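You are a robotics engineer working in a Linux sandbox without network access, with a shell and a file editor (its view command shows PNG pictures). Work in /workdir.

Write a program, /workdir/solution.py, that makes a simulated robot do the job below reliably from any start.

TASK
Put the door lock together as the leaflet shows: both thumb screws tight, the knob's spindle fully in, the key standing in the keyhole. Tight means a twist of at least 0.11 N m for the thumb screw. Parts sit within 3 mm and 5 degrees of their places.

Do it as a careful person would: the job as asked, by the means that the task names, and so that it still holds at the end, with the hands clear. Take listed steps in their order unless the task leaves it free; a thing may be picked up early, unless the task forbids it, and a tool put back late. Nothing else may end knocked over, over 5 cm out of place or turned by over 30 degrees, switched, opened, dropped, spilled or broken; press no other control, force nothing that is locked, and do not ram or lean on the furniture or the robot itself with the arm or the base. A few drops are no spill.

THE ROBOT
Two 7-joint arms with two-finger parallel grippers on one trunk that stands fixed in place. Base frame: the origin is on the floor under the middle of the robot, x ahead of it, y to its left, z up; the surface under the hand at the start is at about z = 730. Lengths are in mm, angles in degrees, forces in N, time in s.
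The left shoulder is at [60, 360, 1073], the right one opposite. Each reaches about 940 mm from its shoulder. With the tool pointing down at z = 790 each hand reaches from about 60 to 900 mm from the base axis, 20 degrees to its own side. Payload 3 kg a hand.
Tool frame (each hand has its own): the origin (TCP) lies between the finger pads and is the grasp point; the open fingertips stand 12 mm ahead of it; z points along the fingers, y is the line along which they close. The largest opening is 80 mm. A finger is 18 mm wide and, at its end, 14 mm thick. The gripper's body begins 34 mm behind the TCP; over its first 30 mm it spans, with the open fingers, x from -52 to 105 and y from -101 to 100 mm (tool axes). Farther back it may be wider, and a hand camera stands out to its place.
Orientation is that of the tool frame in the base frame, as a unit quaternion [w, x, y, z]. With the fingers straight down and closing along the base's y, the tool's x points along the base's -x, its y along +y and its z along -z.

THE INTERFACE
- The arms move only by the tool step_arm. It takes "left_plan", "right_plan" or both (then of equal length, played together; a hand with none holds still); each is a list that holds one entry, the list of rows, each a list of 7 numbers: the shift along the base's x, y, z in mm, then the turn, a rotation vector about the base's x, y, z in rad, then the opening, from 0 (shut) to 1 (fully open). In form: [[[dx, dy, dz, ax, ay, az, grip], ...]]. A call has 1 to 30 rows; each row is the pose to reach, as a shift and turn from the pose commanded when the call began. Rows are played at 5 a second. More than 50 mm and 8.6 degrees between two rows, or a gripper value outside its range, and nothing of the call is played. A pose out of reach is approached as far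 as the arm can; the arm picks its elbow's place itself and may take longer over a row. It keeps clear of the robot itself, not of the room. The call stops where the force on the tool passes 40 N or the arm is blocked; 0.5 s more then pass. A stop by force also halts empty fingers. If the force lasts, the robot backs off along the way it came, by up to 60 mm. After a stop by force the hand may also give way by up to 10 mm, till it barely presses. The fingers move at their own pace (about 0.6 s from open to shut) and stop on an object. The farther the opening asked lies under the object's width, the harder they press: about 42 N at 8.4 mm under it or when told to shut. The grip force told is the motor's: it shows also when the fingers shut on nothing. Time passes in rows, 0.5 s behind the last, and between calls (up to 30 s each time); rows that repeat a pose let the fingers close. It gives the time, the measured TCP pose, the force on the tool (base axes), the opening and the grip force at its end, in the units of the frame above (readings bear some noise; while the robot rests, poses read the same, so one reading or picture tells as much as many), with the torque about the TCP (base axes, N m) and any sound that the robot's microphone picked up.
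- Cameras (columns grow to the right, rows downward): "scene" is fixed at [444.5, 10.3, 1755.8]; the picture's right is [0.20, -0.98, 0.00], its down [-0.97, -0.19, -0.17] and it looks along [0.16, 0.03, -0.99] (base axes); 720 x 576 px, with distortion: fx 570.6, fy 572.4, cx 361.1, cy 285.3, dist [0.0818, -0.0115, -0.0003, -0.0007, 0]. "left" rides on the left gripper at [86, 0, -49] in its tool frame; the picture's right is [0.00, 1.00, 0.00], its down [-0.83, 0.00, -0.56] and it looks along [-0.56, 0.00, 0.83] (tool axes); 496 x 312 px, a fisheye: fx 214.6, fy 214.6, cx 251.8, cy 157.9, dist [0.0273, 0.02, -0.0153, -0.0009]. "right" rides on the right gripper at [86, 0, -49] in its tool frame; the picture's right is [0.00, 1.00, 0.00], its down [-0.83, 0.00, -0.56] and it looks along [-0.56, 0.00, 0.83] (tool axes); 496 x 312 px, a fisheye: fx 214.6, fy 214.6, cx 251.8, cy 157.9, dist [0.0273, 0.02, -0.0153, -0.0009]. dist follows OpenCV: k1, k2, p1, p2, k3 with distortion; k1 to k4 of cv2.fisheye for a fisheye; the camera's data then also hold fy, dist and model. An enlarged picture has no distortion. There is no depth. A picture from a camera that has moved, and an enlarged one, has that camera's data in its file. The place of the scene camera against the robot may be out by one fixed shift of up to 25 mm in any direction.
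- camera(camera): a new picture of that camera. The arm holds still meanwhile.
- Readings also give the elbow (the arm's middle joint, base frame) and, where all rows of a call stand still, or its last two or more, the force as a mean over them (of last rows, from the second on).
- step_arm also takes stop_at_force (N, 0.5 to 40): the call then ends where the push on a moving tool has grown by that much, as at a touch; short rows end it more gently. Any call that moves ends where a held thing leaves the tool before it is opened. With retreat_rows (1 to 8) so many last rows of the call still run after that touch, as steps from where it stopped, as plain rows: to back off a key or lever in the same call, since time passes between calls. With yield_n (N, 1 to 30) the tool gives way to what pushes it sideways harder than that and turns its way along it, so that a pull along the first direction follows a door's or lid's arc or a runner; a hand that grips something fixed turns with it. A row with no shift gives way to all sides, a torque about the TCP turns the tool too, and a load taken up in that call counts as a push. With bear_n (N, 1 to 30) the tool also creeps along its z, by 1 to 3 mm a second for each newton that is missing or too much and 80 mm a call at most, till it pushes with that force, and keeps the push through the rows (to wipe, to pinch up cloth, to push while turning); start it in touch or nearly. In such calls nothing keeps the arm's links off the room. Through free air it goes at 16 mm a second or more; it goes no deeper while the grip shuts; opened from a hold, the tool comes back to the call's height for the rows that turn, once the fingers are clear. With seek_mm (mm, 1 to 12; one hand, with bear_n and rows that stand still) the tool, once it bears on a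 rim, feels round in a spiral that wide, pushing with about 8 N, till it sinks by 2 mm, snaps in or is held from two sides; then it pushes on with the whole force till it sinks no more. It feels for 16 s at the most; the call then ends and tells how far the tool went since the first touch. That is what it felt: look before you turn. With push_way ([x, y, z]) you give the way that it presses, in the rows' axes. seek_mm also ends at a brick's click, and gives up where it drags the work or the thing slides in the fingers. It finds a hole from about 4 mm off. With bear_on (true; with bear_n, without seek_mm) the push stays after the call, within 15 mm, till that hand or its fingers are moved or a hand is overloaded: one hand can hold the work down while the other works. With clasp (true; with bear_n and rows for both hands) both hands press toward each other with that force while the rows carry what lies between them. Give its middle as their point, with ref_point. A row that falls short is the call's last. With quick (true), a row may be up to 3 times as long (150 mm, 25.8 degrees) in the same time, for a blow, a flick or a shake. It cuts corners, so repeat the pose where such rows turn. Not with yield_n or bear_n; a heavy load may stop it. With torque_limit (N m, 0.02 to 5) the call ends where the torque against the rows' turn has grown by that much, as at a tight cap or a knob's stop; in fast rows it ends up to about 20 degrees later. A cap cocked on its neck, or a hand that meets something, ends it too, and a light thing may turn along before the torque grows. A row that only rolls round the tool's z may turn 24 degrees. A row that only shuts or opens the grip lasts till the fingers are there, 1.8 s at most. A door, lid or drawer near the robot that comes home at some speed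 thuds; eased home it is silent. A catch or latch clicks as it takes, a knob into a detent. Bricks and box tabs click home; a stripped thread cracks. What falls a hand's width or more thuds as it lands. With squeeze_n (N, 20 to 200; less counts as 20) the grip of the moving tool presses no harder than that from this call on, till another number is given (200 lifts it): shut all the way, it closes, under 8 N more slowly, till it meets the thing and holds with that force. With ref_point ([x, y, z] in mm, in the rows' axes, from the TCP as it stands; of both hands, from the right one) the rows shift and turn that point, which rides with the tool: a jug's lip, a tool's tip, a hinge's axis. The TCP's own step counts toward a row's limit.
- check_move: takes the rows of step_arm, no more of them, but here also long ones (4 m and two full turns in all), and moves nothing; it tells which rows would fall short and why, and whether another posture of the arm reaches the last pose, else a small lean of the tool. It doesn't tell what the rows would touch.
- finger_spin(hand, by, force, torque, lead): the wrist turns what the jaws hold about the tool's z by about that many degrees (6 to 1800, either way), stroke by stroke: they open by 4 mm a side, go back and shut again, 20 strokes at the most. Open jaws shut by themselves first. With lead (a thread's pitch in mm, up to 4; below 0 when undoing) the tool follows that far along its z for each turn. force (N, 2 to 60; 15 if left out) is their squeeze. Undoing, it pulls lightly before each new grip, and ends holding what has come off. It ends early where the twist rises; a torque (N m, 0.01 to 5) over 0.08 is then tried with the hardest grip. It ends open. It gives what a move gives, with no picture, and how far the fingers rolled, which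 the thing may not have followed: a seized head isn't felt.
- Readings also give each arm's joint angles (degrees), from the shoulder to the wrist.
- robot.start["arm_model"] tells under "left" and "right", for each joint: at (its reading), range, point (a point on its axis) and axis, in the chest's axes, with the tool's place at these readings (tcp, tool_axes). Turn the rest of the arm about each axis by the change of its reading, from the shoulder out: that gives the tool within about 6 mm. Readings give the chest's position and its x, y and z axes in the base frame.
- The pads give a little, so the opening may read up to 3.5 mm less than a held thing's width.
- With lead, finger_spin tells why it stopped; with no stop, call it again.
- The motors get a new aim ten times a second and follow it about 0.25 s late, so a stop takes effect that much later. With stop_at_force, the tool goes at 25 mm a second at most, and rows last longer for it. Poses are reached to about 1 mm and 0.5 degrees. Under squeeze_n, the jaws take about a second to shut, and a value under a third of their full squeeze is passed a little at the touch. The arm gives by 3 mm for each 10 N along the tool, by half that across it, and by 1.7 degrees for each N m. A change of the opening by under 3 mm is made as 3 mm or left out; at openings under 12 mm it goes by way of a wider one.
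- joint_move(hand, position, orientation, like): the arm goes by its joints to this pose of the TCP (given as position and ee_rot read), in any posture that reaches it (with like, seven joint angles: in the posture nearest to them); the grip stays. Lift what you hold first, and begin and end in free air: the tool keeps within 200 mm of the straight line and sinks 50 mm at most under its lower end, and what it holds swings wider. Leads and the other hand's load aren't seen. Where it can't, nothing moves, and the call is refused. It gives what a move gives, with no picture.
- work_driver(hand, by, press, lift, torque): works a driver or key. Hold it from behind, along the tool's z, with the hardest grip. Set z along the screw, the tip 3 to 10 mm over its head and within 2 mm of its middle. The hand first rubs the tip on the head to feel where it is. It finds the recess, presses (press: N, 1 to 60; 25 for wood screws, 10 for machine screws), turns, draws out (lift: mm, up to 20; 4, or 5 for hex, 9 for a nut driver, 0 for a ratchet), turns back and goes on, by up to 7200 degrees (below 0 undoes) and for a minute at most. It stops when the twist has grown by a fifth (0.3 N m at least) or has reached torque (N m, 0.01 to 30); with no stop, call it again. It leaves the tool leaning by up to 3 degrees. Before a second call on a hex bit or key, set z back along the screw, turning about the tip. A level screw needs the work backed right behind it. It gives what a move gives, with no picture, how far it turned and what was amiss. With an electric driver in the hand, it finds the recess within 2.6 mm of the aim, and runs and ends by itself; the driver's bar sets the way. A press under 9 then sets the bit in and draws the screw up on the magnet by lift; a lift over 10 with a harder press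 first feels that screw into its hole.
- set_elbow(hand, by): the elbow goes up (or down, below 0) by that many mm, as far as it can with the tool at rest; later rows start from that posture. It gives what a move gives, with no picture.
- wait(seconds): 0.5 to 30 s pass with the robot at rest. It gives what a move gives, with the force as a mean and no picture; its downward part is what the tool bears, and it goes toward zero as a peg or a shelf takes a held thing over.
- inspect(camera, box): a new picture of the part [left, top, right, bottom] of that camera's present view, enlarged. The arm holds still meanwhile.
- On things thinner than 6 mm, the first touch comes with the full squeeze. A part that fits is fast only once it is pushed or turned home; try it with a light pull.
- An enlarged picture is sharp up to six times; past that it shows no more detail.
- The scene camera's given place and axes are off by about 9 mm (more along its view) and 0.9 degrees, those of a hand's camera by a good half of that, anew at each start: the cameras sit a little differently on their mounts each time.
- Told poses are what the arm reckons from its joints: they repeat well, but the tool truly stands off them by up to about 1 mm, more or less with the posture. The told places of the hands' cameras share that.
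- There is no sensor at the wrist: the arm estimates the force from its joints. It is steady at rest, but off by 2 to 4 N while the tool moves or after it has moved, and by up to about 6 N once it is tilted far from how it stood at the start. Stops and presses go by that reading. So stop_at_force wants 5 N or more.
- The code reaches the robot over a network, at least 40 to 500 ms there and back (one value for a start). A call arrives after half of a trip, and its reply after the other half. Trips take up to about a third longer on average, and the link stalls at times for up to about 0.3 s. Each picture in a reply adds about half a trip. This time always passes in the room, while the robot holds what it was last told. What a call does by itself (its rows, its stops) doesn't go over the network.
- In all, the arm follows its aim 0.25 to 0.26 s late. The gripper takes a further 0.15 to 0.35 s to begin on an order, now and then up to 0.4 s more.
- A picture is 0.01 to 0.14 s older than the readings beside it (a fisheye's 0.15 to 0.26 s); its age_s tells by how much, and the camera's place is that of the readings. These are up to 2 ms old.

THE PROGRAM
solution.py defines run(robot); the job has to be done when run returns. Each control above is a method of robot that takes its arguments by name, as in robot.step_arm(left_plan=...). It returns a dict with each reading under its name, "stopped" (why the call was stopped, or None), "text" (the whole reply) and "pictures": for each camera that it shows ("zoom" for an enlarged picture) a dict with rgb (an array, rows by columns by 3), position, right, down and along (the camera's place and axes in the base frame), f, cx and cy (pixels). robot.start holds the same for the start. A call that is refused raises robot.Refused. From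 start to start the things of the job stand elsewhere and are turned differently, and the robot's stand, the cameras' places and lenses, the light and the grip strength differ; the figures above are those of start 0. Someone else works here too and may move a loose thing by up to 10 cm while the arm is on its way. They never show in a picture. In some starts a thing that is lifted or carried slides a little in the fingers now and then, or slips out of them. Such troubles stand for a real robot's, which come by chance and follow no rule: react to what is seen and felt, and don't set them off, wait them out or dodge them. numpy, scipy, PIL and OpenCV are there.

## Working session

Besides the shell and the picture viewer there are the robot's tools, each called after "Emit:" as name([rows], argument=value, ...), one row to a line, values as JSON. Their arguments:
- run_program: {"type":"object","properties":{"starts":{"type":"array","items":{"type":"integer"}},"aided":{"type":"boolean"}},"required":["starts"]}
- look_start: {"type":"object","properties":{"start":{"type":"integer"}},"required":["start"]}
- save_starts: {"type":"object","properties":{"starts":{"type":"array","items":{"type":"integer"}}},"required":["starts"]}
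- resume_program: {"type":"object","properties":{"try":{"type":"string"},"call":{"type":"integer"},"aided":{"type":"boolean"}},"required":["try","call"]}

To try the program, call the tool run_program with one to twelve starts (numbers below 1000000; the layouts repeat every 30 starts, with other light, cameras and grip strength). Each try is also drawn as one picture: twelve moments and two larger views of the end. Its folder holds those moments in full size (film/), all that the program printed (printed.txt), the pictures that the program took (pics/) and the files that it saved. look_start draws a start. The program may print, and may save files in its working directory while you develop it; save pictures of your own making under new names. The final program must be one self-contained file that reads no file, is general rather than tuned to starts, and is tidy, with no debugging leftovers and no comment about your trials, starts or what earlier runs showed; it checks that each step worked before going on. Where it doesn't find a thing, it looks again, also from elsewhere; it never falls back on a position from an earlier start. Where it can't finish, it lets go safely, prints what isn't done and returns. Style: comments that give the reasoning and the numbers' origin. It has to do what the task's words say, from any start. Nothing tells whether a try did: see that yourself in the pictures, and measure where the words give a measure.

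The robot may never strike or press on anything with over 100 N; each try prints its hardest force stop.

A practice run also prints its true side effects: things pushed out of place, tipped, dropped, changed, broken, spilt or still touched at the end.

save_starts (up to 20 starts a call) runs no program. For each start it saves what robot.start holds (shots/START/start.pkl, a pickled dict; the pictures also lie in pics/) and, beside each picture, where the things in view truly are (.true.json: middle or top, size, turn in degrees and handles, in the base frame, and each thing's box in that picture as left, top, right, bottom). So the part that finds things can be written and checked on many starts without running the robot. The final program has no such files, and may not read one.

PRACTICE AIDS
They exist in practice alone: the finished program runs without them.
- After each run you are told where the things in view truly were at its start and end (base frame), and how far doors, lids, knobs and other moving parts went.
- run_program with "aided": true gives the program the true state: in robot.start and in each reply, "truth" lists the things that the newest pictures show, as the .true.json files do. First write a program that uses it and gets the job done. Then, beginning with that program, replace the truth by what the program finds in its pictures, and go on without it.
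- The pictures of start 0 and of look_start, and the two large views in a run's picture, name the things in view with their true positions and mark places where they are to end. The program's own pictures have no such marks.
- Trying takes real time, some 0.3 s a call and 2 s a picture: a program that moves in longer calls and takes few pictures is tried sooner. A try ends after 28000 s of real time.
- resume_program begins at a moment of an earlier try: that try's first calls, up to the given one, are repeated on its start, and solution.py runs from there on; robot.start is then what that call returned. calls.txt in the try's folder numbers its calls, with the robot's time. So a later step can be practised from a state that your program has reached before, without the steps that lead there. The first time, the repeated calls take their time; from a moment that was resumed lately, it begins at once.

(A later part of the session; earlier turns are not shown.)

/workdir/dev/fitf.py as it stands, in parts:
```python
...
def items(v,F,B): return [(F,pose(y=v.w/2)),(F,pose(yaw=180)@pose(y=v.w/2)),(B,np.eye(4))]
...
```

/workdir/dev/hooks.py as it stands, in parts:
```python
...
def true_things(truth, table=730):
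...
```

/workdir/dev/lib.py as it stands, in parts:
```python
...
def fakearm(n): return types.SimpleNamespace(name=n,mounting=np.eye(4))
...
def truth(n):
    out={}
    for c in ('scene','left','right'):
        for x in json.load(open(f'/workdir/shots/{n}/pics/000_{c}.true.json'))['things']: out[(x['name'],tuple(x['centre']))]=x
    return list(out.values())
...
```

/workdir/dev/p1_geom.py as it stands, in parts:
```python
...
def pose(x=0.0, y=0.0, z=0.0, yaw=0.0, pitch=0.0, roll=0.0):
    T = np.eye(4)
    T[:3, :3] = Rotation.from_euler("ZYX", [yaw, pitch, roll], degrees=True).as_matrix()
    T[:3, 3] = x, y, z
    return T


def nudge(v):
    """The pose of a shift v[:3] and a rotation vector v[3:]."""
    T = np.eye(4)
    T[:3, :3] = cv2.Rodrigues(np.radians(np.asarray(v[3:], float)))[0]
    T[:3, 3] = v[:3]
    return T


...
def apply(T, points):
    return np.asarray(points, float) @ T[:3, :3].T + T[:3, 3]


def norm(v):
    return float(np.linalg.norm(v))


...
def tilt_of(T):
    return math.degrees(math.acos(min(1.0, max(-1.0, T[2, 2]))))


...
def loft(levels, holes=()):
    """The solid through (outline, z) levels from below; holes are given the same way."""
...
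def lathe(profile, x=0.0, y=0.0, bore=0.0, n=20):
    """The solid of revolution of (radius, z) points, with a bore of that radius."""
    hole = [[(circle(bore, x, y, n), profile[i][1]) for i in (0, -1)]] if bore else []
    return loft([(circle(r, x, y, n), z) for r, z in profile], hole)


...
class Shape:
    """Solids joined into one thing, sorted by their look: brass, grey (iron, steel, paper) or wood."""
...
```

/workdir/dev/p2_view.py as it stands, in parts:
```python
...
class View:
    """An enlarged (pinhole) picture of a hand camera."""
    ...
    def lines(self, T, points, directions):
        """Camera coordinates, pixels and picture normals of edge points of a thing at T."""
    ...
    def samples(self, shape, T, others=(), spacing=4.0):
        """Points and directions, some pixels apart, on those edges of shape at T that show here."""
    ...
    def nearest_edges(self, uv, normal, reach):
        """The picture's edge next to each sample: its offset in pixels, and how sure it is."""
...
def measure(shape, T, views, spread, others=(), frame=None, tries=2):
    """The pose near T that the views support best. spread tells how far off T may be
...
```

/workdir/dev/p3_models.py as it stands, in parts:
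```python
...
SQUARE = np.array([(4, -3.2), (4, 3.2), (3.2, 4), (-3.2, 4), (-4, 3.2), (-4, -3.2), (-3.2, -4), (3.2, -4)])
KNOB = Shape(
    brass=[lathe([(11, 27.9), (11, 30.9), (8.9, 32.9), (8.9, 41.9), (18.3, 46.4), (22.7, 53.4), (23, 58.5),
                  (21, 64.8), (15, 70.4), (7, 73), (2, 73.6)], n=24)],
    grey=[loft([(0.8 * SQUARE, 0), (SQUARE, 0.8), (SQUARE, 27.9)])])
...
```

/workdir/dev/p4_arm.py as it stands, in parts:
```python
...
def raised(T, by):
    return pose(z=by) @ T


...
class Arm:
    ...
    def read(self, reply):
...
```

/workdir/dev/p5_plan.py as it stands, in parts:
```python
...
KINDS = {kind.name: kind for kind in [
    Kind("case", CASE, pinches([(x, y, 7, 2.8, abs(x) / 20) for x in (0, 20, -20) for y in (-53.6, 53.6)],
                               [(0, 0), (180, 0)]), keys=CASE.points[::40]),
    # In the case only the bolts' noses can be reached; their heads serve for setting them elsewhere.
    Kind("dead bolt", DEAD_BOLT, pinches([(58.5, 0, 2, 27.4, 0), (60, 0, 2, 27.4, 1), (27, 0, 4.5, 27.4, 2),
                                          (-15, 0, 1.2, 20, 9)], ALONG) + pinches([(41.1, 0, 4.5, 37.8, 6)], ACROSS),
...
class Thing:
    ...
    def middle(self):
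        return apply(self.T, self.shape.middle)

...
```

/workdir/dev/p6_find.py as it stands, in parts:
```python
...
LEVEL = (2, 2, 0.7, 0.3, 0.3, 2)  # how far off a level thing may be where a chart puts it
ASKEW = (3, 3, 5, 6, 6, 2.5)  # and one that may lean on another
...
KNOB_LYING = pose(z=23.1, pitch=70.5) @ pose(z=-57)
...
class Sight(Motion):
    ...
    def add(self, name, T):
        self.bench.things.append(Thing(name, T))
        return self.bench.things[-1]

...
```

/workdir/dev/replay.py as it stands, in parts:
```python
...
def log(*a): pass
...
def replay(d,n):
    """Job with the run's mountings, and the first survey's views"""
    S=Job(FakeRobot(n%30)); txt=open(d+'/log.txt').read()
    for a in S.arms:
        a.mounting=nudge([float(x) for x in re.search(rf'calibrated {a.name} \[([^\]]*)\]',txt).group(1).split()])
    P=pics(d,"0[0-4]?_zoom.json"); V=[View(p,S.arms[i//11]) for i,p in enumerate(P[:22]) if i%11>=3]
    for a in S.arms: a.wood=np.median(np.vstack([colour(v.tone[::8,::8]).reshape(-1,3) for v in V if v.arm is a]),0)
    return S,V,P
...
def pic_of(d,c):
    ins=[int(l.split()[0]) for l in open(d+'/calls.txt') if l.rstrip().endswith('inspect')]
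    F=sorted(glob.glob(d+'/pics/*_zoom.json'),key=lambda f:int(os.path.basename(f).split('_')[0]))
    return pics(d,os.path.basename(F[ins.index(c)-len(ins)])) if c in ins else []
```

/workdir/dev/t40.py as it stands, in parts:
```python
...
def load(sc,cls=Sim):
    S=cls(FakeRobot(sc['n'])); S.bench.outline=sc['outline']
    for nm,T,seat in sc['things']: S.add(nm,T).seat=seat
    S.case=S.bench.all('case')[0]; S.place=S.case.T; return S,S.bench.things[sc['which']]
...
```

```bash
cd /workdir && cat dev/t23.py | head -60; cat dev/lib.py | head -50; cat dev/p1_geom.py; ls runs/042_start206/pics | wc -l; head -70 runs/042_start206/calls.txt | cut -c1-140 | tail -22
```

```text
exec(open('/workdir/dev/replay.py').read())
def state(d,n,k):
    S=Job(FakeRobot(n%30)); st=pickle.load(open(f'{d}/state_{k}.pkl','rb'))
    S.bench.table,S.bench.outline=st['table'],st['outline']
    for nm,T,seat in st['things']: S.add(nm,T).seat=seat
    S.case=S.bench.all('case')[0]
    for a,(m,w,b,o) in zip(S.arms,st['arms']): a.mounting,a.wood=m,w
    return S
if __name__=='__main__':
  ims=[]
  for n in map(int,sys.argv[1:]):
    d=f'/workdir/runs/033_start{n}'; S=state(d,n,7); txt=open(d+'/log.txt').read()
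    c=int(re.search(r'c(\d+)\] seated spring',txt).group(1)); side=re.findall(r'== spring (\w+)',txt)[-1]
    arm=S.arms[side=='right']; sp=S.bench.all('spring')[0]
    v=View(pic_of(d,c)[0],arm); vs=[View(p,arm) for k in range(c-6,c) for p in pic_of(d,k)]; vs=[w for w in vs if norm(w.told[:3,3]-v.told[:3,3])<0.5]
    S.locate(S.case,vs,LEVEL); seat=S.case.T@STEPS[6][1]; oth=S.occluders(sp.points,sp)
    print(n,'views',len(vs))
    for yaw in range(-4,7):
        f=refine(SPRING,seat@pose(yaw=yaw),[v],np.array([1,1,0.7,0.3,0.3,0.05]),seat,others=oth)
        print('  ',yaw,round(f.support,3),twist(inv(seat)@f.T))
        if yaw in (1,4): ims.append(draw(v,[(SPRING,f.T)],3,f'{n} {yaw}',True))
  for k,im in enumerate(ims): cv2.imwrite(f'/workdir/out/s{k}.png',im)
import sys,pickle,glob,json,time,types
sys.path.insert(0,'/workdir/dev')
import os
for f in ('p1_geom','p2_view','p3_models','p4_arm','p5_plan','p6_find','p7_hands','p8_job'):
    if os.path.exists(f'/workdir/dev/{f}.py'): exec(compile(open(f'/workdir/dev/{f}.py').read(),f,'exec'))
from montage import montage
np.set_printoptions(precision=2,suppress=True,linewidth=200)
def pics(d,pat='*_zoom.json'):
    out=[]
    for f in sorted(glob.glob(d+'/pics/'+pat)):
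        p=json.load(open(f)); p['rgb']=cv2.imread(f[:-4]+'png')[:,:,::-1].copy(); p['file']=f; out.append(p)
    return out
def fakearm(n): return types.SimpleNamespace(name=n,mounting=np.eye(4))
def survey(n,wide=False):
    d=[d for k in ('009','011','012','013') for d in glob.glob(f'/workdir/runs/{k}_start{n}')][0]
    A=[fakearm('left'),fakearm('right')]
    V=[View(p,A[i//10]) for i,p in enumerate(pics(d)) if wide or p['f']>500]
    if os.path.exists(f'/workdir/dev/cal/{n}.pkl'):
        for a,x in zip(A,pickle.load(open(f'/workdir/dev/cal/{n}.pkl','rb'))): a.mounting=nudge(x)
    for a in A: a.wood=np.median(np.vstack([colour(v.tone[::8,::8]).reshape(-1,3) for v in V if v.arm is a]),0)
    return V
def truth(n):
    out={}
    for c in ('scene','left','right'):
        for x in json.load(open(f'/workdir/shots/{n}/pics/000_{c}.true.json'))['things']: out[(x['name'],tuple(x['centre']))]=x
    return list(out.values())
def draw(v,items,scale=2,label=None,crop=False,dots=True):
    im=cv2.resize(v.rgb[:,:,::-1],None,fx=scale,fy=scale,interpolation=cv2.INTER_CUBIC); U=[]
    for k,(shape,T) in enumerate(items):
        p,d=v.samples(shape,T,[x for j,x in enumerate(items) if j!=k],spacing=4)
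        uv=v.pixels(apply(inv(v.camera)@T,p)); U.append(uv)
        for p in uv if dots else []: cv2.circle(im,tuple(np.int32(((p+0.5)*scale-0.5)*16)),10,[(255,0,0),(0,0,255),(0,200,0),(255,0,255)][k%4],-1,cv2.LINE_AA,4)
    if crop and len(U[0]):
        lo=np.maximum(U[0].min(0)-15,0)*scale; hi=(U[0].max(0)+15)*scale; im=im[int(lo[1]):int(hi[1]),int(lo[0]):int(hi[0])].copy()
    if label is not None: cv2.putText(im,str(label),(5,20),0,0.6,(255,0,0),2)
    return im
def true_things(truth):
    names = {'lock case': 'case', 'lock lever': 'lever', 'square-holed follower': 'follower', 'latch spring': 'spring', 'lock cover': 'cover', 'door knob': 'knob', 'iron key': 'key','lock leaflet':'leaflet'}
    out = []
    for t in truth:
        n = names.get(t['name'], t['name'])
        if n not in KINDS: continue
        sh = KINDS[n].shape; z = t['foot_top_z'][0]
        T=pose(*t['centre'][:2], z, t['yaw']) @ pose(*-sh.middle[:2])
        if n=='leaflet': T=pose(*t['centre'][:2], z, t['yaw']+90) @ pose(*-sh.middle[:2])
        if t['tilt']>2:
            if n=='knob': T=pose(*t['centre'], t['yaw'],t['tilt']) @ pose(*-sh.middle)
            else: T=pose(*t['centre'], t['yaw']) @ pose(*-sh.middle)
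        out.append(Thing(n,T))
    return out
"""Puts the door lock together as its leaflet shows.

Each hand camera is first calibrated on its own fingers and on the case. The parts are then found
by laying the edges of their shapes on the pictures, and the case is brought where both hands
reach all of it. Every part goes the same way: it is looked at from near by, taken, measured in
the fingers, measured again with the case over its seat, lowered till it touches, let go, and
checked where it lies. A step that fails is tried again once the part and the lock have been
found anew; a part that has fallen over is first turned upright.

The sections build on each other: poses, solids, seeing, the parts' shapes, the arms, planning,
finding, handling, and the job itself.
"""

import copy
import itertools
import math

import cv2
import numpy as np
from numpy.lib.stride_tricks import sliding_window_view
from scipy.ndimage import distance_transform_edt
from scipy.optimize import least_squares
from scipy.spatial import ConvexHull
from scipy.spatial.distance import cdist
from scipy.spatial.transform import Rotation

# ----------------------------------------------------------------------------
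# Rigid poses: 4 x 4 matrices, lengths in mm, angles in degrees.
# ----------------------------------------------------------------------------


def pose(x=0.0, y=0.0, z=0.0, yaw=0.0, pitch=0.0, roll=0.0):
    T = np.eye(4)
    T[:3, :3] = Rotation.from_euler("ZYX", [yaw, pitch, roll], degrees=True).as_matrix()
    T[:3, 3] = x, y, z
    return T


def nudge(v):
    """The pose of a shift v[:3] and a rotation vector v[3:]."""
    T = np.eye(4)
    T[:3, :3] = cv2.Rodrigues(np.radians(np.asarray(v[3:], float)))[0]
    T[:3, 3] = v[:3]
    return T


def twist(T):
    """The inverse of nudge."""
    return np.r_[T[:3, 3], Rotation.from_matrix(T[:3, :3]).as_rotvec(degrees=True)]


def inv(T):
    out = np.eye(4)
    out[:3, :3] = T[:3, :3].T
    out[:3, 3] = -T[:3, :3].T @ T[:3, 3]
    return out


def apply(T, points):
    return np.asarray(points, float) @ T[:3, :3].T + T[:3, 3]


def norm(v):
    return float(np.linalg.norm(v))


def wrap(angle, period=360.0):
    return (angle + period / 2) % period - period / 2


def yaw_of(T):
    return math.degrees(math.atan2(T[1, 0] - T[0, 1], T[0, 0] + T[1, 1]))


def gap(A, B, points):
    """How far the points of a thing move at most between poses A and B."""
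    return float(np.linalg.norm(apply(A, points) - apply(B, points), axis=1).max())


def tilt_of(T):
    return math.degrees(math.acos(min(1.0, max(-1.0, T[2, 2]))))


# ----------------------------------------------------------------------------
# Solids with flat faces. A solid is a list of faces, a face a list of loops.
# ----------------------------------------------------------------------------


def circle(r, x=0.0, y=0.0, n=20):
    a = np.arange(n) * 2 * np.pi / n
    return np.c_[x + r * np.cos(a), y + r * np.sin(a)]


def rect(x0, x1, y0, y1):
    return np.array([[x0, y0], [x1, y0], [x1, y1], [x0, y1]], float)


def walls(rings):
    return [[np.array([a[i - 1], a[i], b[i], b[i - 1]])] for a, b in zip(rings, rings[1:]) for i in range(len(a))]


def loft(levels, holes=()):
    """The solid through (outline, z) levels from below; holes are given the same way."""
    faces, bottom, top = [], [], []
    for k, stack in enumerate([levels, *holes]):
        rings = [np.c_[np.asarray(line, float), np.full(len(line), z)] for line, z in stack]
        counterclockwise = cv2.contourArea(np.float32(rings[0][:, :2]), True) > 0
        if counterclockwise != (k == 0):
            rings = [ring[::-1] for ring in rings]
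        faces += walls(rings)
        bottom.append(rings[0][::-1])
        top.append(rings[-1])
    return faces + [bottom, top]


def prism(outline, z0, z1, *holes):
    return loft([(outline, z0), (outline, z1)], [[(h, z0), (h, z1)] for h in holes])


def box(x0, x1, y0, y1, z0, z1):
    return prism(rect(x0, x1, y0, y1), z0, z1)


def lathe(profile, x=0.0, y=0.0, bore=0.0, n=20):
    """The solid of revolution of (radius, z) points, with a bore of that radius."""
    hole = [[(circle(bore, x, y, n), profile[i][1]) for i in (0, -1)]] if bore else []
    return loft([(circle(r, x, y, n), z) for r, z in profile], hole)


def wire(path, r):
    """A round wire along a path that is nowhere upright."""
    path = np.array(path, float)
    rings = []
    for point, run in zip(path, np.gradient(path, axis=0)):
        side = np.cross(run, [0, 0, 1])
        rings.append(point + circle(r, n=12) @ [side / norm(side), np.cross(run, side) / norm(run) / norm(side)])
    return walls(rings) + [[rings[0][::-1]], [rings[-1]]]


def placed(T, solid):
    return [[apply(T, loop) for loop in face] for face in solid]


class Shape:
    """Solids joined into one thing, sorted by their look: brass, grey (iron, steel, paper) or wood."""

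    def __init__(self, brass=(), grey=(), wood=()):
        self.faces, sides, owner, normals, edges, pairs = [], [], [], [], [], []
        for look, solid in [(k, solid) for k, group in enumerate((brass, grey, wood)) for solid in group]:
            unpaired = {}
            for face in solid:
                number = len(normals)
                self.faces.append((face, look))
                area = np.cross(face[0], np.roll(face[0], -1, 0)).sum(0)
                normals.append(area / (norm(area) + 1e-12))
                for loop in face:
                    for a, b in zip(loop, np.roll(loop, -1, 0)):
                        sides.append((a, b))
                        owner.append(number)
                        other = unpaired.pop((b.tobytes(), a.tobytes()), None)
                        if other is None:
                            unpaired[a.tobytes(), b.tobytes()] = number
                        else:
                            edges.append((a, b))
                            pairs.append((other, number))
        self.sides, self.owner = np.array(sides), np.array(owner)
        self.normals, self.edges, self.pairs = np.array(normals), np.array(edges), np.array(pairs)
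        first = np.unique(self.owner, return_index=True)[1]
        self.offsets = (self.sides[first, 0] * self.normals).sum(1)
        # Facets of round faces meet at 30 degrees or less and draw no line.
        self.sharp = (self.normals[self.pairs[:, 0]] * self.normals[self.pairs[:, 1]]).sum(1) < 0.82
        self.points = np.unique(self.sides[:, 0].round(2), axis=0)
        self.middle = (self.points.min(0) + self.points.max(0)) / 2
        self.radius = float(np.linalg.norm(self.points - self.middle, axis=1).max())

    def skin(self, spacing):
        """Points along all edges."""
        count = np.int32(np.linalg.norm(self.edges[:, 1] - self.edges[:, 0], axis=1) / spacing) + 2
        points = np.vstack([np.linspace(a, b, n) for (a, b), n in zip(self.edges, count)])
        return points[np.unique(np.rint(2 * points / spacing), axis=0, return_index=True)[1]]

    def relief(self, T, cell, border=8):
        """This shape at T from above: the first cell's number, and each cell's height and look (-1: none)."""
        ends = apply(T, self.points)[:, :2]
        first = np.floor((ends.min(0) - border) / cell).astype(int)
        size = np.ceil((ends.max(0) + border) / cell).astype(int) - first + 1
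        heights, looks = np.full(size[::-1], -1e3, np.float32), np.full(size[::-1], -1, np.int8)
        for (face, look), normal in zip(self.faces, self.normals @ T[:3, :3].T):
            if normal[2] > 0.02:
                loops = [apply(T, loop) for loop in face]
                cells = [loop[:, :2] / cell - first for loop in loops]
                low, high = np.floor(cells[0].min(0)).astype(int), np.ceil(cells[0].max(0)).astype(int) + 1
                mask = np.zeros((high - low)[::-1], np.uint8)
                cv2.fillPoly(mask, [np.int32(np.rint((c - low) * 16)) for c in cells], 1, shift=4)
                x, y = ((np.arange(low[k], high[k]) + first[k]) * cell for k in (0, 1))
                z = (normal @ loops[0][0] - normal[0] * x - normal[1] * y[:, None]) / normal[2]
                z = np.clip(z, loops[0][:, 2].min(), loops[0][:, 2].max())
                window = np.s_[low[1]:high[1], low[0]:high[0]]
                above = (mask > 0) & (z > heights[window])
                heights[window][above], looks[window][above] = z[above], look
        return first, heights, looks

    def resting(self, up):
        """The pose in which this shape stands on z = 0 with that direction of its own pointing up."""
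        T = nudge(np.r_[0, 0, 0, Rotation.align_vectors([[0, 0, 1]], [up])[0].as_rotvec(degrees=True)])
        return pose(z=-apply(T, self.points)[:, 2].min()) @ T

    def facing(self, eye):
        return self.normals @ eye > self.offsets

    def hides(self, eye, points):
        """Which of the points lie behind this shape, seen from eye (all in its own frame)."""
        hidden = np.zeros(len(points), bool)
        keep = self.facing(eye)[self.owner]
        if not len(points) or not keep.any():
            return hidden
        faces, first = np.unique(self.owner[keep], return_index=True)
        rays = points - eye
        # Crossing counts in a picture plane that is square to the line of sight.
        along = (self.middle - eye) / norm(self.middle - eye)
        right = np.cross(along, [0.36, 0.48, 0.8])
        axes = np.array([right, np.cross(along, right), along]).T
        ends, seen = (self.sides[keep] - eye) @ axes, rays @ axes
        ends = np.float32(ends[..., :2] / np.maximum(ends[..., 2:], 1.0))
        near = np.flatnonzero(seen[:, 2] > 1.0)
        uv = np.float32(seen[near, :2] / seen[near, 2:])
        inside = ((uv > ends.min((0, 1))) & (uv < ends.max((0, 1)))).all(1)
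        near, uv = near[inside], uv[inside]
        if not len(near):
            return hidden
        (u0, v0), (u1, v1), u, v = ends[:, 0].T, ends[:, 1].T, uv[:, :1], uv[:, 1:]
        crosses = ((v0 > v) != (v1 > v)) & (((u1 - u0) * (v - v0) > (u - u0) * (v1 - v0)) == (v1 > v0))
        covered = np.logical_xor.reduceat(crosses, first, axis=1)
        behind = points[near] @ self.normals[faces].T < self.offsets[faces] - 0.15
        hidden[near] = (covered & behind).any(1)
        return hidden

    def outline(self, eye, step):
        """Edge numbers and places along them, every step mm on the lines that eye would see."""
        front = self.facing(eye)[self.pairs]
        drawn = np.flatnonzero((front[:, 0] != front[:, 1]) | (self.sharp & front.any(1)))
        run = self.edges[drawn, 1] - self.edges[drawn, 0]
        sight = self.edges[drawn].mean(1) - eye
        length = np.linalg.norm(np.cross(run, sight), axis=1) / np.linalg.norm(sight, axis=1)
        total = np.cumsum(length)
        marks = np.arange(step / 2, total[-1], step)
        k = np.searchsorted(total, marks)
        return drawn[k], np.clip(1 - (total[k] - marks) / length[k], 0.02, 0.98)

    def at(self, edge, t):
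        """Points and directions for what outline gave."""
        run = self.edges[edge, 1] - self.edges[edge, 0]
        return self.edges[edge, 0] + run * t[:, None], run / np.linalg.norm(run, axis=1, keepdims=True)


def joined(parts):
    """(shape, pose) pairs as one Shape."""
    return Shape(*([placed(T, [face for face, its in shape.faces if its == look]) for shape, T in parts]
                   for look in range(3)))
1006
49 81.3 s step_arm
50 82.7 s step_arm
51 82.8 s inspect
52 87.0 s step_arm
53 87.1 s inspect
54 101.2 s step_arm
55 104.5 s step_arm
56 104.6 s inspect
57 108.0 s step_arm
58 110.9 s step_arm
59 111.1 s inspect
60 113.1 s step_arm
61 113.3 s inspect
62 114.5 s step_arm
63 114.6 s inspect
64 117.9 s step_arm
65 118.0 s inspect
66 121.6 s step_arm
67 121.8 s inspect
68 125.0 s step_arm
69 125.2 s inspect
70 129.2 s step_arm
```

```bash
cd /workdir && cat dev/replay.py; cat > dev/t59.py <<'E'
# knob: close looks of the first search, true and false; rim profiles
exec(open('/workdir/dev/replay.py').read())
def collect():
    out=[]
    for f in sorted(glob.glob('/workdir/runs/03[3-9]*/log.txt')+glob.glob('/workdir/runs/04*/log.txt')):
        d=os.path.dirname(f); txt=open(f).read(); n=int(d.split('start')[1])
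        if '] found [' not in txt or 'calibrated left' not in txt: continue
        M={a:nudge(np.array(v.split(),float)) for a,v in re.findall(r'calibrated (\w+) \[([^\]]*)\]',txt)}
        table=np.mean([float(m.split()[2]) for m in re.findall(r'calibrated \w+ \[[^\]]*\] \[([^\]]*)\]',txt)[-2:]])
        head=txt.split('] found [')[0]; seen=set()
        TT=true_things(truth(n%30))
        for c,name,nv in re.findall(r'c(\d+)\]\s+fit \d+ ([a-z ]+?)  v(\d) ',head):
            if name=='case' or c in seen: continue
            seen.add(c); ps=[p for k in range(int(c)-int(nv)+1,int(c)+1) for p in pic_of(d,k)]
            if not ps: continue
            out.append(dict(d=d,n=n,c=int(c),name=name,ps=ps,M=M,table=table,truth=[(t.name,t.T) for t in TT]))
    return out
if __name__=='__main__':
    D=collect(); print(len(D), D[0]['ps'][0].keys()); pickle.dump(D,open('/workdir/out/confirms.pkl','wb'))
E
OMP_NUM_THREADS=1 python3 dev/t59.py; cat runs/042_start206/pics/$(ls runs/042_start206/pics | sed -n 101p) | head -30
```

```text
import re
exec(open('/workdir/dev/lib.py').read())
def log(*a): pass
def save_state(*a): pass
def replay(d,n):
    """Job with the run's mountings, and the first survey's views"""
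    S=Job(FakeRobot(n%30)); txt=open(d+'/log.txt').read()
    for a in S.arms:
        a.mounting=nudge([float(x) for x in re.search(rf'calibrated {a.name} \[([^\]]*)\]',txt).group(1).split()])
    P=pics(d,"0[0-4]?_zoom.json"); V=[View(p,S.arms[i//11]) for i,p in enumerate(P[:22]) if i%11>=3]
    for a in S.arms: a.wood=np.median(np.vstack([colour(v.tone[::8,::8]).reshape(-1,3) for v in V if v.arm is a]),0)
    return S,V,P
def mosaic(S,V,h=4,area=(480,1000,-680,680)):
    ch=Chart(V,S.bench.table,area); W,H=ch.size*2; tot=np.zeros((H,W,3),np.float32); cnt=np.zeros((H,W),np.float32)
    for v in V:
        r=ch.rectified(v,h)
        if r:
            (i,j),tone,mask=r; tot[2*j:2*j+mask.shape[0],2*i:2*i+mask.shape[1]]+=(np.exp(tone)-25)*mask[...,None]; cnt[2*j:2*j+mask.shape[0],2*i:2*i+mask.shape[1]]+=mask
    return np.uint8(np.clip(tot/np.maximum(cnt,0.5)[...,None],0,255))[:,:,::-1].copy(),ch
def pic_of(d,c):
    ins=[int(l.split()[0]) for l in open(d+'/calls.txt') if l.rstrip().endswith('inspect')]
    F=sorted(glob.glob(d+'/pics/*_zoom.json'),key=lambda f:int(os.path.basename(f).split('_')[0]))
    return pics(d,os.path.basename(F[ins.index(c)-len(ins)])) if c in ins else []
312 dict_keys(['position', 'right', 'down', 'along', 'f', 'cx', 'cy', 'age_s', 'rgb', 'file'])
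{"position": [700.7, -419.6, 1129.2], "right": [0.0015, -1.0, 0.0037], "down": [-1.0, -0.0015, 0.0028], "along": [-0.0028, -0.0037, -1.0], "f": 738.5, "cx": 22.7, "cy": 172.6, "age_s": 0.247}
```

```bash
cd /workdir && cat > dev/t60.py <<'E'
exec(open('/workdir/dev/replay.py').read())
D=pickle.load(open('/workdir/out/confirms.pkl','rb'))
def case_of(e):
    arm=fakearm('x'); v=View(e['ps'][0],arm); name=e['name']; sh=KINDS[name].shape
    ray=v.told[:3,:3]@np.r_[(247.5-v.centre)/v.f,1]; g=v.told[:3,3]+ray*(e['table']+sh.middle[2]-v.told[2,3])/ray[2]
    arm.mounting=e['M']['left' if g[1]>0 else 'right']
    V=[View(p,arm) for p in e['ps']]
    T=[T for n,T in e['truth'] if n==name][0]; T=raised(T,e['table']-730)
    true=norm((apply(T,sh.middle)-g)[:2])<(25 if len(V)==1 else 60)
    return V,true,T,g
if __name__=='__main__':
    import matplotlib
E
python3 - <<'E'
exec(open('/workdir/dev/t60.py').read().split("if __name__")[0])
rows=[]
for e in D:
    if e['name']!='knob': continue
    V,true,T,g=case_of(e)
    if not true or tilt_of(T)>5: continue
    v=V[0]; fit=measure(KNOB,T,V,np.multiply(LEVEL,.7),tries=3)
    p,d=v.samples(KNOB,fit.T); keep=p[:,2]>45; seen,uv,normal=v.lines(fit.T,p[keep],d[keep])
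    c=uv.mean(0); normal*=np.sign(((uv-c)*normal).sum(1))[:,None]; px=seen[:,2].mean()/v.f
    offs=np.arange(-3,3.01,0.25); grid=np.float32(uv[:,None]+offs[None,:,None]/px*normal[:,None])
    pr=cv2.remap(v.tone,grid,None,cv2.INTER_LINEAR); sl=np.linalg.norm(pr[:,2:]-pr[:,:-2],axis=2)/(0.5/px)
    off,sure=v.nearest_edges(uv,normal,3)
    print(e['d'][-12:],f's{fit.support:.2f} px{px:.3f} dz{fit.T[2,3]-T[2,3]:.1f} sure{sure.mean():.2f} off{off.mean()*px:.2f}/{off.std()*px:.2f}',' '.join(f'{100*x:2.0f}' for x in np.median(sl,0)))
E
```

```text
033_start131 s0.68 px0.168 dz-0.2 sure0.89 off-0.22/0.19  2  2  2  2  2  3  4  7 11 14 15 15  7  1  0  0  0  0  0  0  0  0  0
033_start132 s0.66 px0.176 dz-0.3 sure0.91 off-0.24/0.14  2  2  2  2  2  2  4  7 10 13 15 13  6  3  1  1  1  1  1  1  1  1  1
033_start133 s0.66 px0.166 dz-0.3 sure0.83 off-0.22/0.21  1  1  1  2  2  2  4  7 11 13 15 13  4  1  0  0  0  0  0  0  0  0  0
033_start134 s0.59 px0.173 dz-0.2 sure0.88 off-0.27/0.17  1  2  2  2  2  3  5  8 12 15 17 14  5  1  0  0  0  0  0  0  0  0  0
033_start137 s0.65 px0.170 dz-0.2 sure0.91 off-0.24/0.22  2  2  2  2  2  2  4  8 12 14 16 14  5  1  1  1  1  1  1  1  1  1  1
033_start138 s0.58 px0.181 dz-0.2 sure0.92 off-0.28/0.16  2  2  2  2  2  3  4  8 13 16 17 14  7  2  1  1  1  1  1  1  1  1  1
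033_start138 s0.66 px0.198 dz-0.3 sure0.95 off-0.25/0.17  2  2  2  2  2  3  5  8 12 15 18 15  8  2  1  1  1  1  1  1  1  1  1
033_start140 s0.78 px0.196 dz-0.2 sure0.93 off-0.12/0.17  2  2  2  2  2  3  3  4  5  8 12 12  7  2  1  1  1  1  1  1  1  1  1
033_start141 s0.73 px0.176 dz-0.3 sure0.89 off-0.14/0.14  2  2  2  2  3  3  4  5  6  8 11 10  6  2  1  0  0  0  0  0  0  0  0
035_start120 s0.61 px0.180 dz-0.2 sure0.88 off-0.25/0.20  2  2  2  2  2  3  5  9 13 14 15 13  5  1  1  1  0  1  1  0  1  0  0
035_start142 s0.65 px0.173 dz-0.1 sure0.88 off-0.21/0.22  1  1  2  1  1  2  4  7 10 13 15 15  6  1  1  1  1  1  1  1  1  1  1
035_start143 s0.69 px0.179 dz-0.3 sure0.94 off-0.23/0.14  1  1  1  1  1  2  3  6  9 13 15 14  7  2  1  0  0  0  0  0  0  0  0
035_start146 s0.76 px0.167 dz-0.3 sure0.93 off-0.16/0.13  2  2  1  1  1  2  3  6  9 11 14 13  6  1  1  1  1  1  1  1  1  1  1
035_start148 s0.44 px0.183 dz-0.0 sure0.79 off-0.29/0.26  2  2  2  2  2  3  6 10 14 15 13 11  5  1  1  0  0  0  0  0  0  0  0
035_start149 s0.73 px0.176 dz-0.2 sure0.93 off-0.18/0.19  1  1  1  1  1  1  3  6 10 12 16 16  9  2  0  0  0  0  0  0  0  0  0
035_start160 s0.67 px0.176 dz-0.2 sure0.87 off-0.17/0.19  2  2  2  2  3  3  3  4  5  7 11 11  5  2  1  1  1  1  1  1  1  1  1
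035_start168 s0.59 px0.181 dz-0.1 sure0.84 off-0.24/0.21  1  1  1  1  2  2  5  8 12 14 17 14  5  1  1  1  1  1  1  1  1  1  0
035_start168 s0.67 px0.201 dz-0.2 sure0.90 off-0.23/0.23  2  1  1  1  2  3  4  8 11 13 18 17  6  1  1  1  1  1  1  1  1  1  1
036_start121 s0.67 px0.179 dz-0.3 sure0.94 off-0.24/0.17  1  1  1  1  1  2  4  7 11 15 18 16  7  1  0  0  0  0  0  0  0  0  0
036_start123 s0.62 px0.167 dz-0.1 sure0.80 off-0.18/0.24  1  1  1  1  1  2  4  7 11 13 14 12  5  1  0  0  0  0  0  0  0  0  0
036_start127 s0.68 px0.171 dz-0.2 sure0.91 off-0.21/0.19  1  1  1  1  1  2  3  7 11 14 16 15  7  1  0  0  0  0  0  0  0  0  0
036_start129 s0.56 px0.183 dz-0.1 sure0.83 off-0.18/0.23  3  3  3  3  3  3  4  5  7 10 11  6  3  1  1  1  1  1  1  1  1  1  1
038_start121 s0.59 px0.180 dz-0.1 sure0.90 off-0.28/0.17  1  1  1  1  1  2  4  8 12 16 18 15  5  1  0  0  0  0  0  0  0  0  0
038_start123 s0.83 px0.168 dz-0.2 sure0.94 off-0.09/0.12  1  1  1  1  1  1  2  5  8 12 14 15  9  3  1  0  0  0  0  0  0  0  0
038_start127 s0.64 px0.171 dz-0.2 sure0.91 off-0.24/0.18  1  1  1  1  1  2  4  7 11 14 16 14  6  1  0  0  0  0  0  0  0  0  0
038_start132 s0.70 px0.176 dz-0.2 sure0.94 off-0.17/0.18  2  2  2  2  2  2  3  6 10 13 15 14  9  4  1  1  1  1  1  1  1  1  1
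039_start151 s0.67 px0.178 dz-0.2 sure0.93 off-0.23/0.18  1  1  2  2  2  2  4  7 11 13 15 14  8  2  1  1  1  0  1  1  0  0  0
039_start154 s0.67 px0.172 dz-0.3 sure0.83 off-0.14/0.20  2  2  2  3  2  3  3  4  5  7 10  9  5  2  1  1  1  1  1  1  1  1  1
039_start157 s0.80 px0.173 dz-0.3 sure0.95 off-0.14/0.12  1  1  1  1  2  2  3  6 10 13 16 16  9  2  0  0  0  0  0  0  0  0  0
039_start166 s0.69 px0.187 dz-0.2 sure0.90 off-0.18/0.15  2  2  2  2  3  3  3  5  6  8 11 10  4  1  1  1  1  1  1  1  1  1  1
040_start171 s0.73 px0.178 dz-0.3 sure0.90 off-0.16/0.14  1  1  1  2  2  2  3  4  5  8 12 11  4  1  1  0  0  0  1  1  0  0  0
040_start175 s0.72 px0.188 dz-0.2 sure0.91 off-0.08/0.18  2  2  2  2  3  3  4  5  6  9 11 13  6  2  1  1  1  1  1  1  1  1  1
040_start178 s0.67 px0.180 dz-0.2 sure0.94 off-0.25/0.14  2  2  2  2  2  2  4  7 11 15 15 13  7  2  1  1  0  1  0  0  1  0  1
040_start184 s0.64 px0.172 dz-0.3 sure0.85 off-0.19/0.20  2  2  2  2  3  3  3  4  6  8 11  9  4  1  1  1  1  1  1  0  1  1  0
040_start184 s0.55 px0.185 dz-0.1 sure0.81 off-0.19/0.28  2  2  2  2  3  3  4  5  7  9 11  9  3  1  1  1  1  1  1  1  1  1  1
042_start175 s0.72 px0.188 dz-0.1 sure0.92 off-0.04/0.18  2  2  2  2  2  3  4  5  6  9 11 15  9  2  1  1  1  1  1  1  1  1  1
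042_start200 s0.70 px0.192 dz-0.2 sure0.91 off-0.18/0.17  2  2  2  2  3  3  3  4  6  9 11 10  6  2  1  1  1  1  1  1  1  1  1
042_start201 s0.59 px0.178 dz-0.2 sure0.84 off-0.19/0.21  2  2  2  2  3  3  4  6  7 10 10  7  2  1  0  0  0  0  0  0  0  0  0
042_start202 s0.67 px0.172 dz-0.2 sure0.89 off-0.21/0.20  2  2  2  1  1  2  3  6 10 13 16 14  6  1  1  1  1  1  1  1  1  1  1
042_start202 s0.76 px0.191 dz-0.1 sure0.92 off-0.15/0.20  2  2  2  2  2  2  3  4  5 10 19 20 10  2  1  1  1  1  1  1  1  1  1
042_start203 s0.70 px0.180 dz-0.3 sure0.95 off-0.24/0.11  1  1  1  1  1  2  3  5  9 13 16 14  5  1  1  0  0  0  0  0  0  0  0
042_start205 s0.69 px0.188 dz0.0 sure0.90 off-0.03/0.20  1  1  2  2  2  3  3  4  5  7 10 13  9  4  1  1  1  1  1  1  1  1  1
042_start206 s0.44 px0.165 dz-0.0 sure0.60 off-0.20/0.29  2  2  2  2  2  3  6 10 10 11 13  8  2  1  1  1  0  0  1  0  0  0  1
```

```bash
cd /workdir && cat > dev/t61.py <<'E'
exec(open('/workdir/dev/t60.py').read().split("if __name__")[0])
def knob(s):
    prof=np.array([(11, 27.9), (11, 30.9), (8.9, 32.9), (8.9, 41.9), (18.3, 46.4), (22.7, 53.4), (23, 58.5),(21, 64.8), (15, 70.4), (7, 73), (2, 73.6)])
    t=np.gradient(prof,axis=0); nrm=np.c_[t[:,1],-t[:,0]]; nrm/=np.linalg.norm(nrm,axis=1,keepdims=True)
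    prof[4:]-=s*nrm[4:]
    return Shape(brass=[lathe(prof,n=24)],grey=[loft([(0.8 * SQUARE, 0), (SQUARE, 0.8), (SQUARE, 27.9)])]),prof
SH=[0,0.2,0.35,0.5]; K=[knob(s)[0] for s in SH]
if __name__=='__main__':
    R={True:[],False:[]}
    for e in D:
        if e['name']!='knob': continue
        V,true,T,g=case_of(e)
        if true:
            sp=LEVEL if tilt_of(T)<5 else ASKEW
            R[True].append([measure(k,T,V,np.multiply(sp,.7),tries=3).support for k in K]+[tilt_of(T)])
        else:
            T=pose(*g[:2],e['table']); L=pose(*g[:2],e['table'],70)@pose(*-apply(KNOB_LYING,KNOB.middle)[:2])@KNOB_LYING
            R[False].append([max(measure(k,T,V,np.multiply(LEVEL,.7),tries=3).support,measure(k,L,V,np.multiply(ASKEW,.7),tries=3).support) for k in K]+[0])
    for t,r in R.items():
        r=np.array(r); print(t,len(r)); print(np.percentile(r[r[:,4]<5],[0,3,10,50,90,100],axis=0).T[:4]); print(r[r[:,4]>5])
E
OMP_NUM_THREADS=1 python3 dev/t61.py; grep -h -A14 '== knob' runs/042_start20[126]/log.txt | cut -c1-150
```

```text
True 45
[[0.44 0.47 0.58 0.67 0.75 0.83]
 [0.64 0.68 0.74 0.84 0.87 0.89]
 [0.58 0.65 0.71 0.83 0.88 0.9 ]
 [0.48 0.5  0.57 0.71 0.79 0.86]]
[[ 0.19  0.18  0.2   0.16 71.  ]
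 [ 0.17  0.2   0.18  0.18 71.  ]]
False 49
[[0.07 0.09 0.11 0.15 0.23 0.25]
 [0.09 0.09 0.12 0.15 0.21 0.25]
 [0.08 0.1  0.11 0.15 0.23 0.27]
 [0.09 0.1  0.11 0.15 0.24 0.27]]
[]
[1021s c500] == knob right cost 0.0 at [ 805. -417.  766.] tilt 0 grasp [-0.   0.  60.3] [ 0. -0.  0.  0.] 55.2 0 wind 6
[1027s c502]   fit 340 knob  v1 n222 s0.66 d [ 0.24  0.28 -0.42  0.01  0.02 -0.25] sd [0.33 0.16 0.53 0.28 0.28 2.24]
[1029s c504]   fit 341 knob  v2 n547 s0.30 d [ 0.25 -0.02 -0.41  0.    0.03 -0.  ] sd [0.35 0.15 0.56 0.28 0.28 1.38]
[1029s c504] TROUBLE the knob is not where it was
[1033s c506] find again cover [672.31  28.51 755.87]
[1047s c512]   fit 342 cover  v2 n2751 s0.60 d [ 1.93 -0.52  0.55 -0.04 -0.06  0.42] sd [0.11 0.12 0.25 0.18 0.19 0.12]
[1047s c512] found again cover [674.24  27.99 756.42] tilt 0
[1047s c512] find again knob [ 805.2  -416.44  765.61]
[1054s c513] unwind left 124
[1056s c514] unwound 19
[1070s c521]   fit 343 knob  v3 n482 s0.06 d [ 3.12 -3.66  1.01 10.08  2.32 -0.11] sd [0.31 0.44 0.56 1.31 1.16 4.78]
[1070s c521]   fit 344 knob  v3 n995 s0.17 d [-0.78  1.51 -0.7  -7.91  9.55  5.83] sd [0.41 0.29 0.66 1.98 3.08 1.03]
[1070s c521]   fit 345 knob  v3 n988 s0.25 d [ 0.07 -0.59 -1.61 -2.55  8.    2.19] sd [0.27 0.25 0.46 1.44 2.41 1.13]
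[1070s c521]   fit 346 knob  v3 n894 s0.16 d [ 0.68 -2.88  1.78  2.67 -3.61 -4.06] sd [0.29 0.23 0.58 1.74 2.46 1.18]
[1070s c521]   fit 347 knob  v3 n997 s0.20 d [-0.51  3.75 -3.64  1.39  2.65  9.05] sd [0.34 0.28 0.55 1.79 2.86 1.18]
--
[1113s c540] == knob right cost 5.9 at [ 765. -455.  743.] tilt 72 grasp [-0.32  0.76 63.52] [-53. -22.  -0. 113.] 55.2 0.5 wind 26
[1129s c542]   fit 426 knob  v1 n278 s0.77 d [-0.47 -0.5   1.02 -0.02  0.1  -0.03] sd [0.21 0.42 0.58 0.6  1.2  0.45]
[1131s c544]   fit 427 knob  v2 n475 s0.73 d [ 0.19  0.22 -0.46  0.39 -0.03  0.11] sd [0.13 0.2  0.25 0.57 1.12 0.4 ]
[1139s c549]   fit 428 knob hand v1 n184 s0.80 d [ 0.13  0.25  0.63 -0.    0.5  -0.33] sd [0.27 0.18 0.23 0.59 1.15 1.1 ]
[1139s c549]   fit 429 knob hand v1 n182 s0.84 d [-0.23  0.2   0.75 -0.    1.43 -1.05] sd [0.43 0.36 0.83 1.35 5.25 2.65]
[1139s c549]   fit 430 knob hand v1 n184 s0.84 d [ 0.04  0.01 -0.01 -0.    0.   -0.02] sd [0.28 0.18 0.22 0.59 1.12 1.08]
[1139s c549] set_down knob [ 726. -320.  730.] tilt 0
[1149s c552]   fit 431 knob hand v1 n200 s0.84 d [-0.21  0.05  0.17 -0.01  0.14 -0.09] sd [0.25 0.17 0.22 0.59 1.14 1.09]
[1149s c552]   fit 432 knob hand v1 n199 s0.88 d [-0.67  0.08  0.31 -0.15  2.11 -0.54] sd [0.35 0.34 0.8  1.34 4.74 2.51]
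[1149s c552]   fit 433 knob hand v1 n200 s0.89 d [-0.03 -0.01  0.02 -0.    0.07 -0.04] sd [0.24 0.17 0.23 0.58 1.1  1.06]
[1158s c557] == knob right cost 0.0 at [ 726. -320.  766.] tilt 0 grasp [-0.   0.  60.3] [ 0. -0.  0.  0.] 55.2 0 wind 24
[1169s c560]   fit 434 knob  v1 n234 s0.80 d [-1.12 -0.39 -0.23  0.02  0.02  0.22] sd [0.26 0.14 0.45 0.26 0.22 1.98]
[1171s c562]   fit 435 knob  v2 n596 s0.69 d [-0.22 -0.26 -0.62 -0.11 -0.01 -0.11] sd [0.25 0.12 0.39 0.22 0.2  1.29]
[1179s c567]   fit 436 knob hand v1 n404 s0.83 d [ 0.3   0.12  0.26 -0.12 -0.12  0.06] sd [0.27 0.14 0.22 0.28 0.45 1.14]
[1179s c567]   fit 437 knob hand v1 n406 s0.83 d [ 0.41  0.13  0.22 -0.14 -0.28  0.3 ] sd [0.34 0.15 0.28 0.33 0.47 2.77]
[1179s c568] spindle 3.0 room yaw -179.3
[1179s c568] insert knob
[1184s c570]   fit 438 knob hand v1 n411 s0.82 d [ 0.05  0.04 -0.   -0.   -0.03  0.  ] sd [0.27 0.14 0.23 0.24 0.48 1.08]
[1184s c570]   fit 439 knob hand v1 n411 s0.82 d [ 0.09  0.05 -0.04 -0.01 -0.06  0.22] sd [0.36 0.16 0.3  0.27 0.53 2.13]
[1184s c570]   held [-35.57  15.55  53.53   0.27  -0.3   -0.15] None
[1184s c571] spindle 3.0 room yaw 121.9
[1184s c572]   fit 440 cover  v1 n1331 s0.89 d [-1.86  0.27 -0.53  0.01  0.01 -0.48] sd [0.12 0.17 0.25 0.14 0.14 0.13]
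[1187s c574]   fit 441 knob hand v1 n410 s0.86 d [ 0.03  0.01 -0.02  0.   -0.05  0.02] sd [0.27 0.14 0.22 0.23 0.43 1.08]
[1187s c574]   fit 442 knob hand v1 n411 s0.85 d [ 0.05  0.01 -0.04 -0.   -0.07  0.2 ] sd [0.34 0.15 0.27 0.25 0.49 2.12]
[1187s c574]   held [-36.02  14.62  38.04  -0.1    0.1    0.07] None
--
[1059s c640] == knob right cost 0.0 at [ 547. -311.  766.] tilt 0 grasp [-0.   0.  60.3] [ 0. -0.  0.  0.] 55.2 0 wind 9
[1064s c642]   fit 440 knob  v1 n229 s0.69 d [ 1.01 -0.13 -0.51  0.    0.04 -0.11] sd [0.31 0.16 0.5  0.28 0.28 2.3 ]
[1066s c644]   fit 441 knob  v2 n546 s0.64 d [-0.12  0.13 -0.07  0.01  0.04  0.  ] sd [0.28 0.12 0.37 0.25 0.26 1.33]
[1074s c649]   fit 442 knob hand v1 n367 s0.64 d [ 0.16  0.16  0.03  0.16 -0.28 -0.04] sd [0.31 0.16 0.28 0.38 0.61 1.16]
[1074s c649]   fit 443 knob hand v1 n369 s0.72 d [ 0.74  0.3  -0.44  0.74 -0.73 -1.25] sd [0.35 0.16 0.29 0.42 0.58 2.93]
[1074s c649]   fit 444 knob hand v1 n369 s0.71 d [ 0.04  0.01 -0.04  0.05 -0.01 -0.08] sd [0.26 0.15 0.21 0.35 0.53 1.15]
[1074s c650] spindle 18.5 room yaw 18.0
[1074s c650] insert knob
[1084s c653]   fit 445 knob hand v1 n424 s0.79 d [ 0.03  0.06 -0.05 -0.25  0.28 -0.06] sd [0.27 0.15 0.22 0.26 0.48 1.11]
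[1084s c653]   fit 446 knob hand v1 n415 s0.79 d [ 0.06  0.04 -0.08 -0.34  0.35 -0.03] sd [0.36 0.17 0.28 0.28 0.53 2.43]
[1084s c653]   held [-36.37  15.86  53.19   0.35   0.04  -0.11] None
[1084s c654] spindle 19.0 room yaw -149.7
[1084s c655]   fit 447 cover  v1 n1282 s0.72 d [-0.06 -0.65  0.12 -0.01 -0.    0.16] sd [0.22 0.14 0.33 0.14 0.14 0.18]
[1086s c657]   fit 448 knob hand v1 n424 s0.83 d [ 0.04 -0.02 -0.03 -0.1   0.12 -0.01] sd [0.27 0.15 0.22 0.26 0.48 1.1 ]
[1086s c657]   fit 449 knob hand v1 n413 s0.84 d [ 0.09 -0.06 -0.07 -0.16  0.13  0.09] sd [0.35 0.17 0.28 0.28 0.51 2.23]
--
[1339s c736] == knob right cost 0.0 at [ 707. -380.  766.] tilt 9 grasp [-0.  -0.  60.3] [ 0. -0.  0. 75.] 55.2 0 wind 9
[1345s c737] unwind left 67
[1347s c738] unwound 7
[1350s c740]   fit 691 knob  v1 n206 s0.65 d [ 1.41  0.74 -0.98  1.32 -1.73  1.19] sd [0.53 0.29 0.73 0.77 1.06 2.23]
[1352s c742]   fit 692 knob  v2 n498 s0.52 d [ 0.28  0.68  0.05  1.8  -1.01  0.04] sd [0.24 0.23 0.3  0.65 0.51 1.31]
[1360s c747]   fit 693 knob hand v1 n393 s0.38 d [-0.16  0.43 -0.36 -0.36 -0.41 -0.05] sd [0.33 0.24 0.27 0.47 0.85 1.18]
[1360s c747]   fit 694 knob hand v1 n389 s0.62 d [ 1.01  0.37 -0.72 -2.63 -4.04  0.4 ] sd [0.32 0.2  0.22 0.49 0.76 2.83]
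[1360s c747]   fit 695 knob hand v1 n394 s0.62 d [ 0.02 -0.03 -0.02 -0.29  0.    0.02] sd [0.26 0.17 0.18 0.36 0.63 1.16]
[1360s c748] spindle 6.0 room yaw -64.4
[1360s c748] insert knob
[1365s c750]   fit 696 knob hand v1 n407 s0.78 d [ 0.02 -0.07 -0.08 -0.09  0.35 -0.04] sd [0.25 0.15 0.19 0.29 0.58 1.13]
[1365s c750]   fit 697 knob hand v1 n409 s0.78 d [ 0.02 -0.11 -0.11 -0.13  0.66  0.38] sd [0.31 0.17 0.23 0.31 0.62 2.53]
[1365s c750]   held [-36.79  14.8   53.31  -0.15   0.01   0.06] None
[1365s c751] spindle 6.0 room yaw -90.0
[1365s c753]   fit 698 cover  v2 n2716 s0.61 d [ 0.09  0.49 -0.65  0.   -0.01  0.16] sd [0.09 0.12 0.18 0.12 0.12 0.1 ]
```

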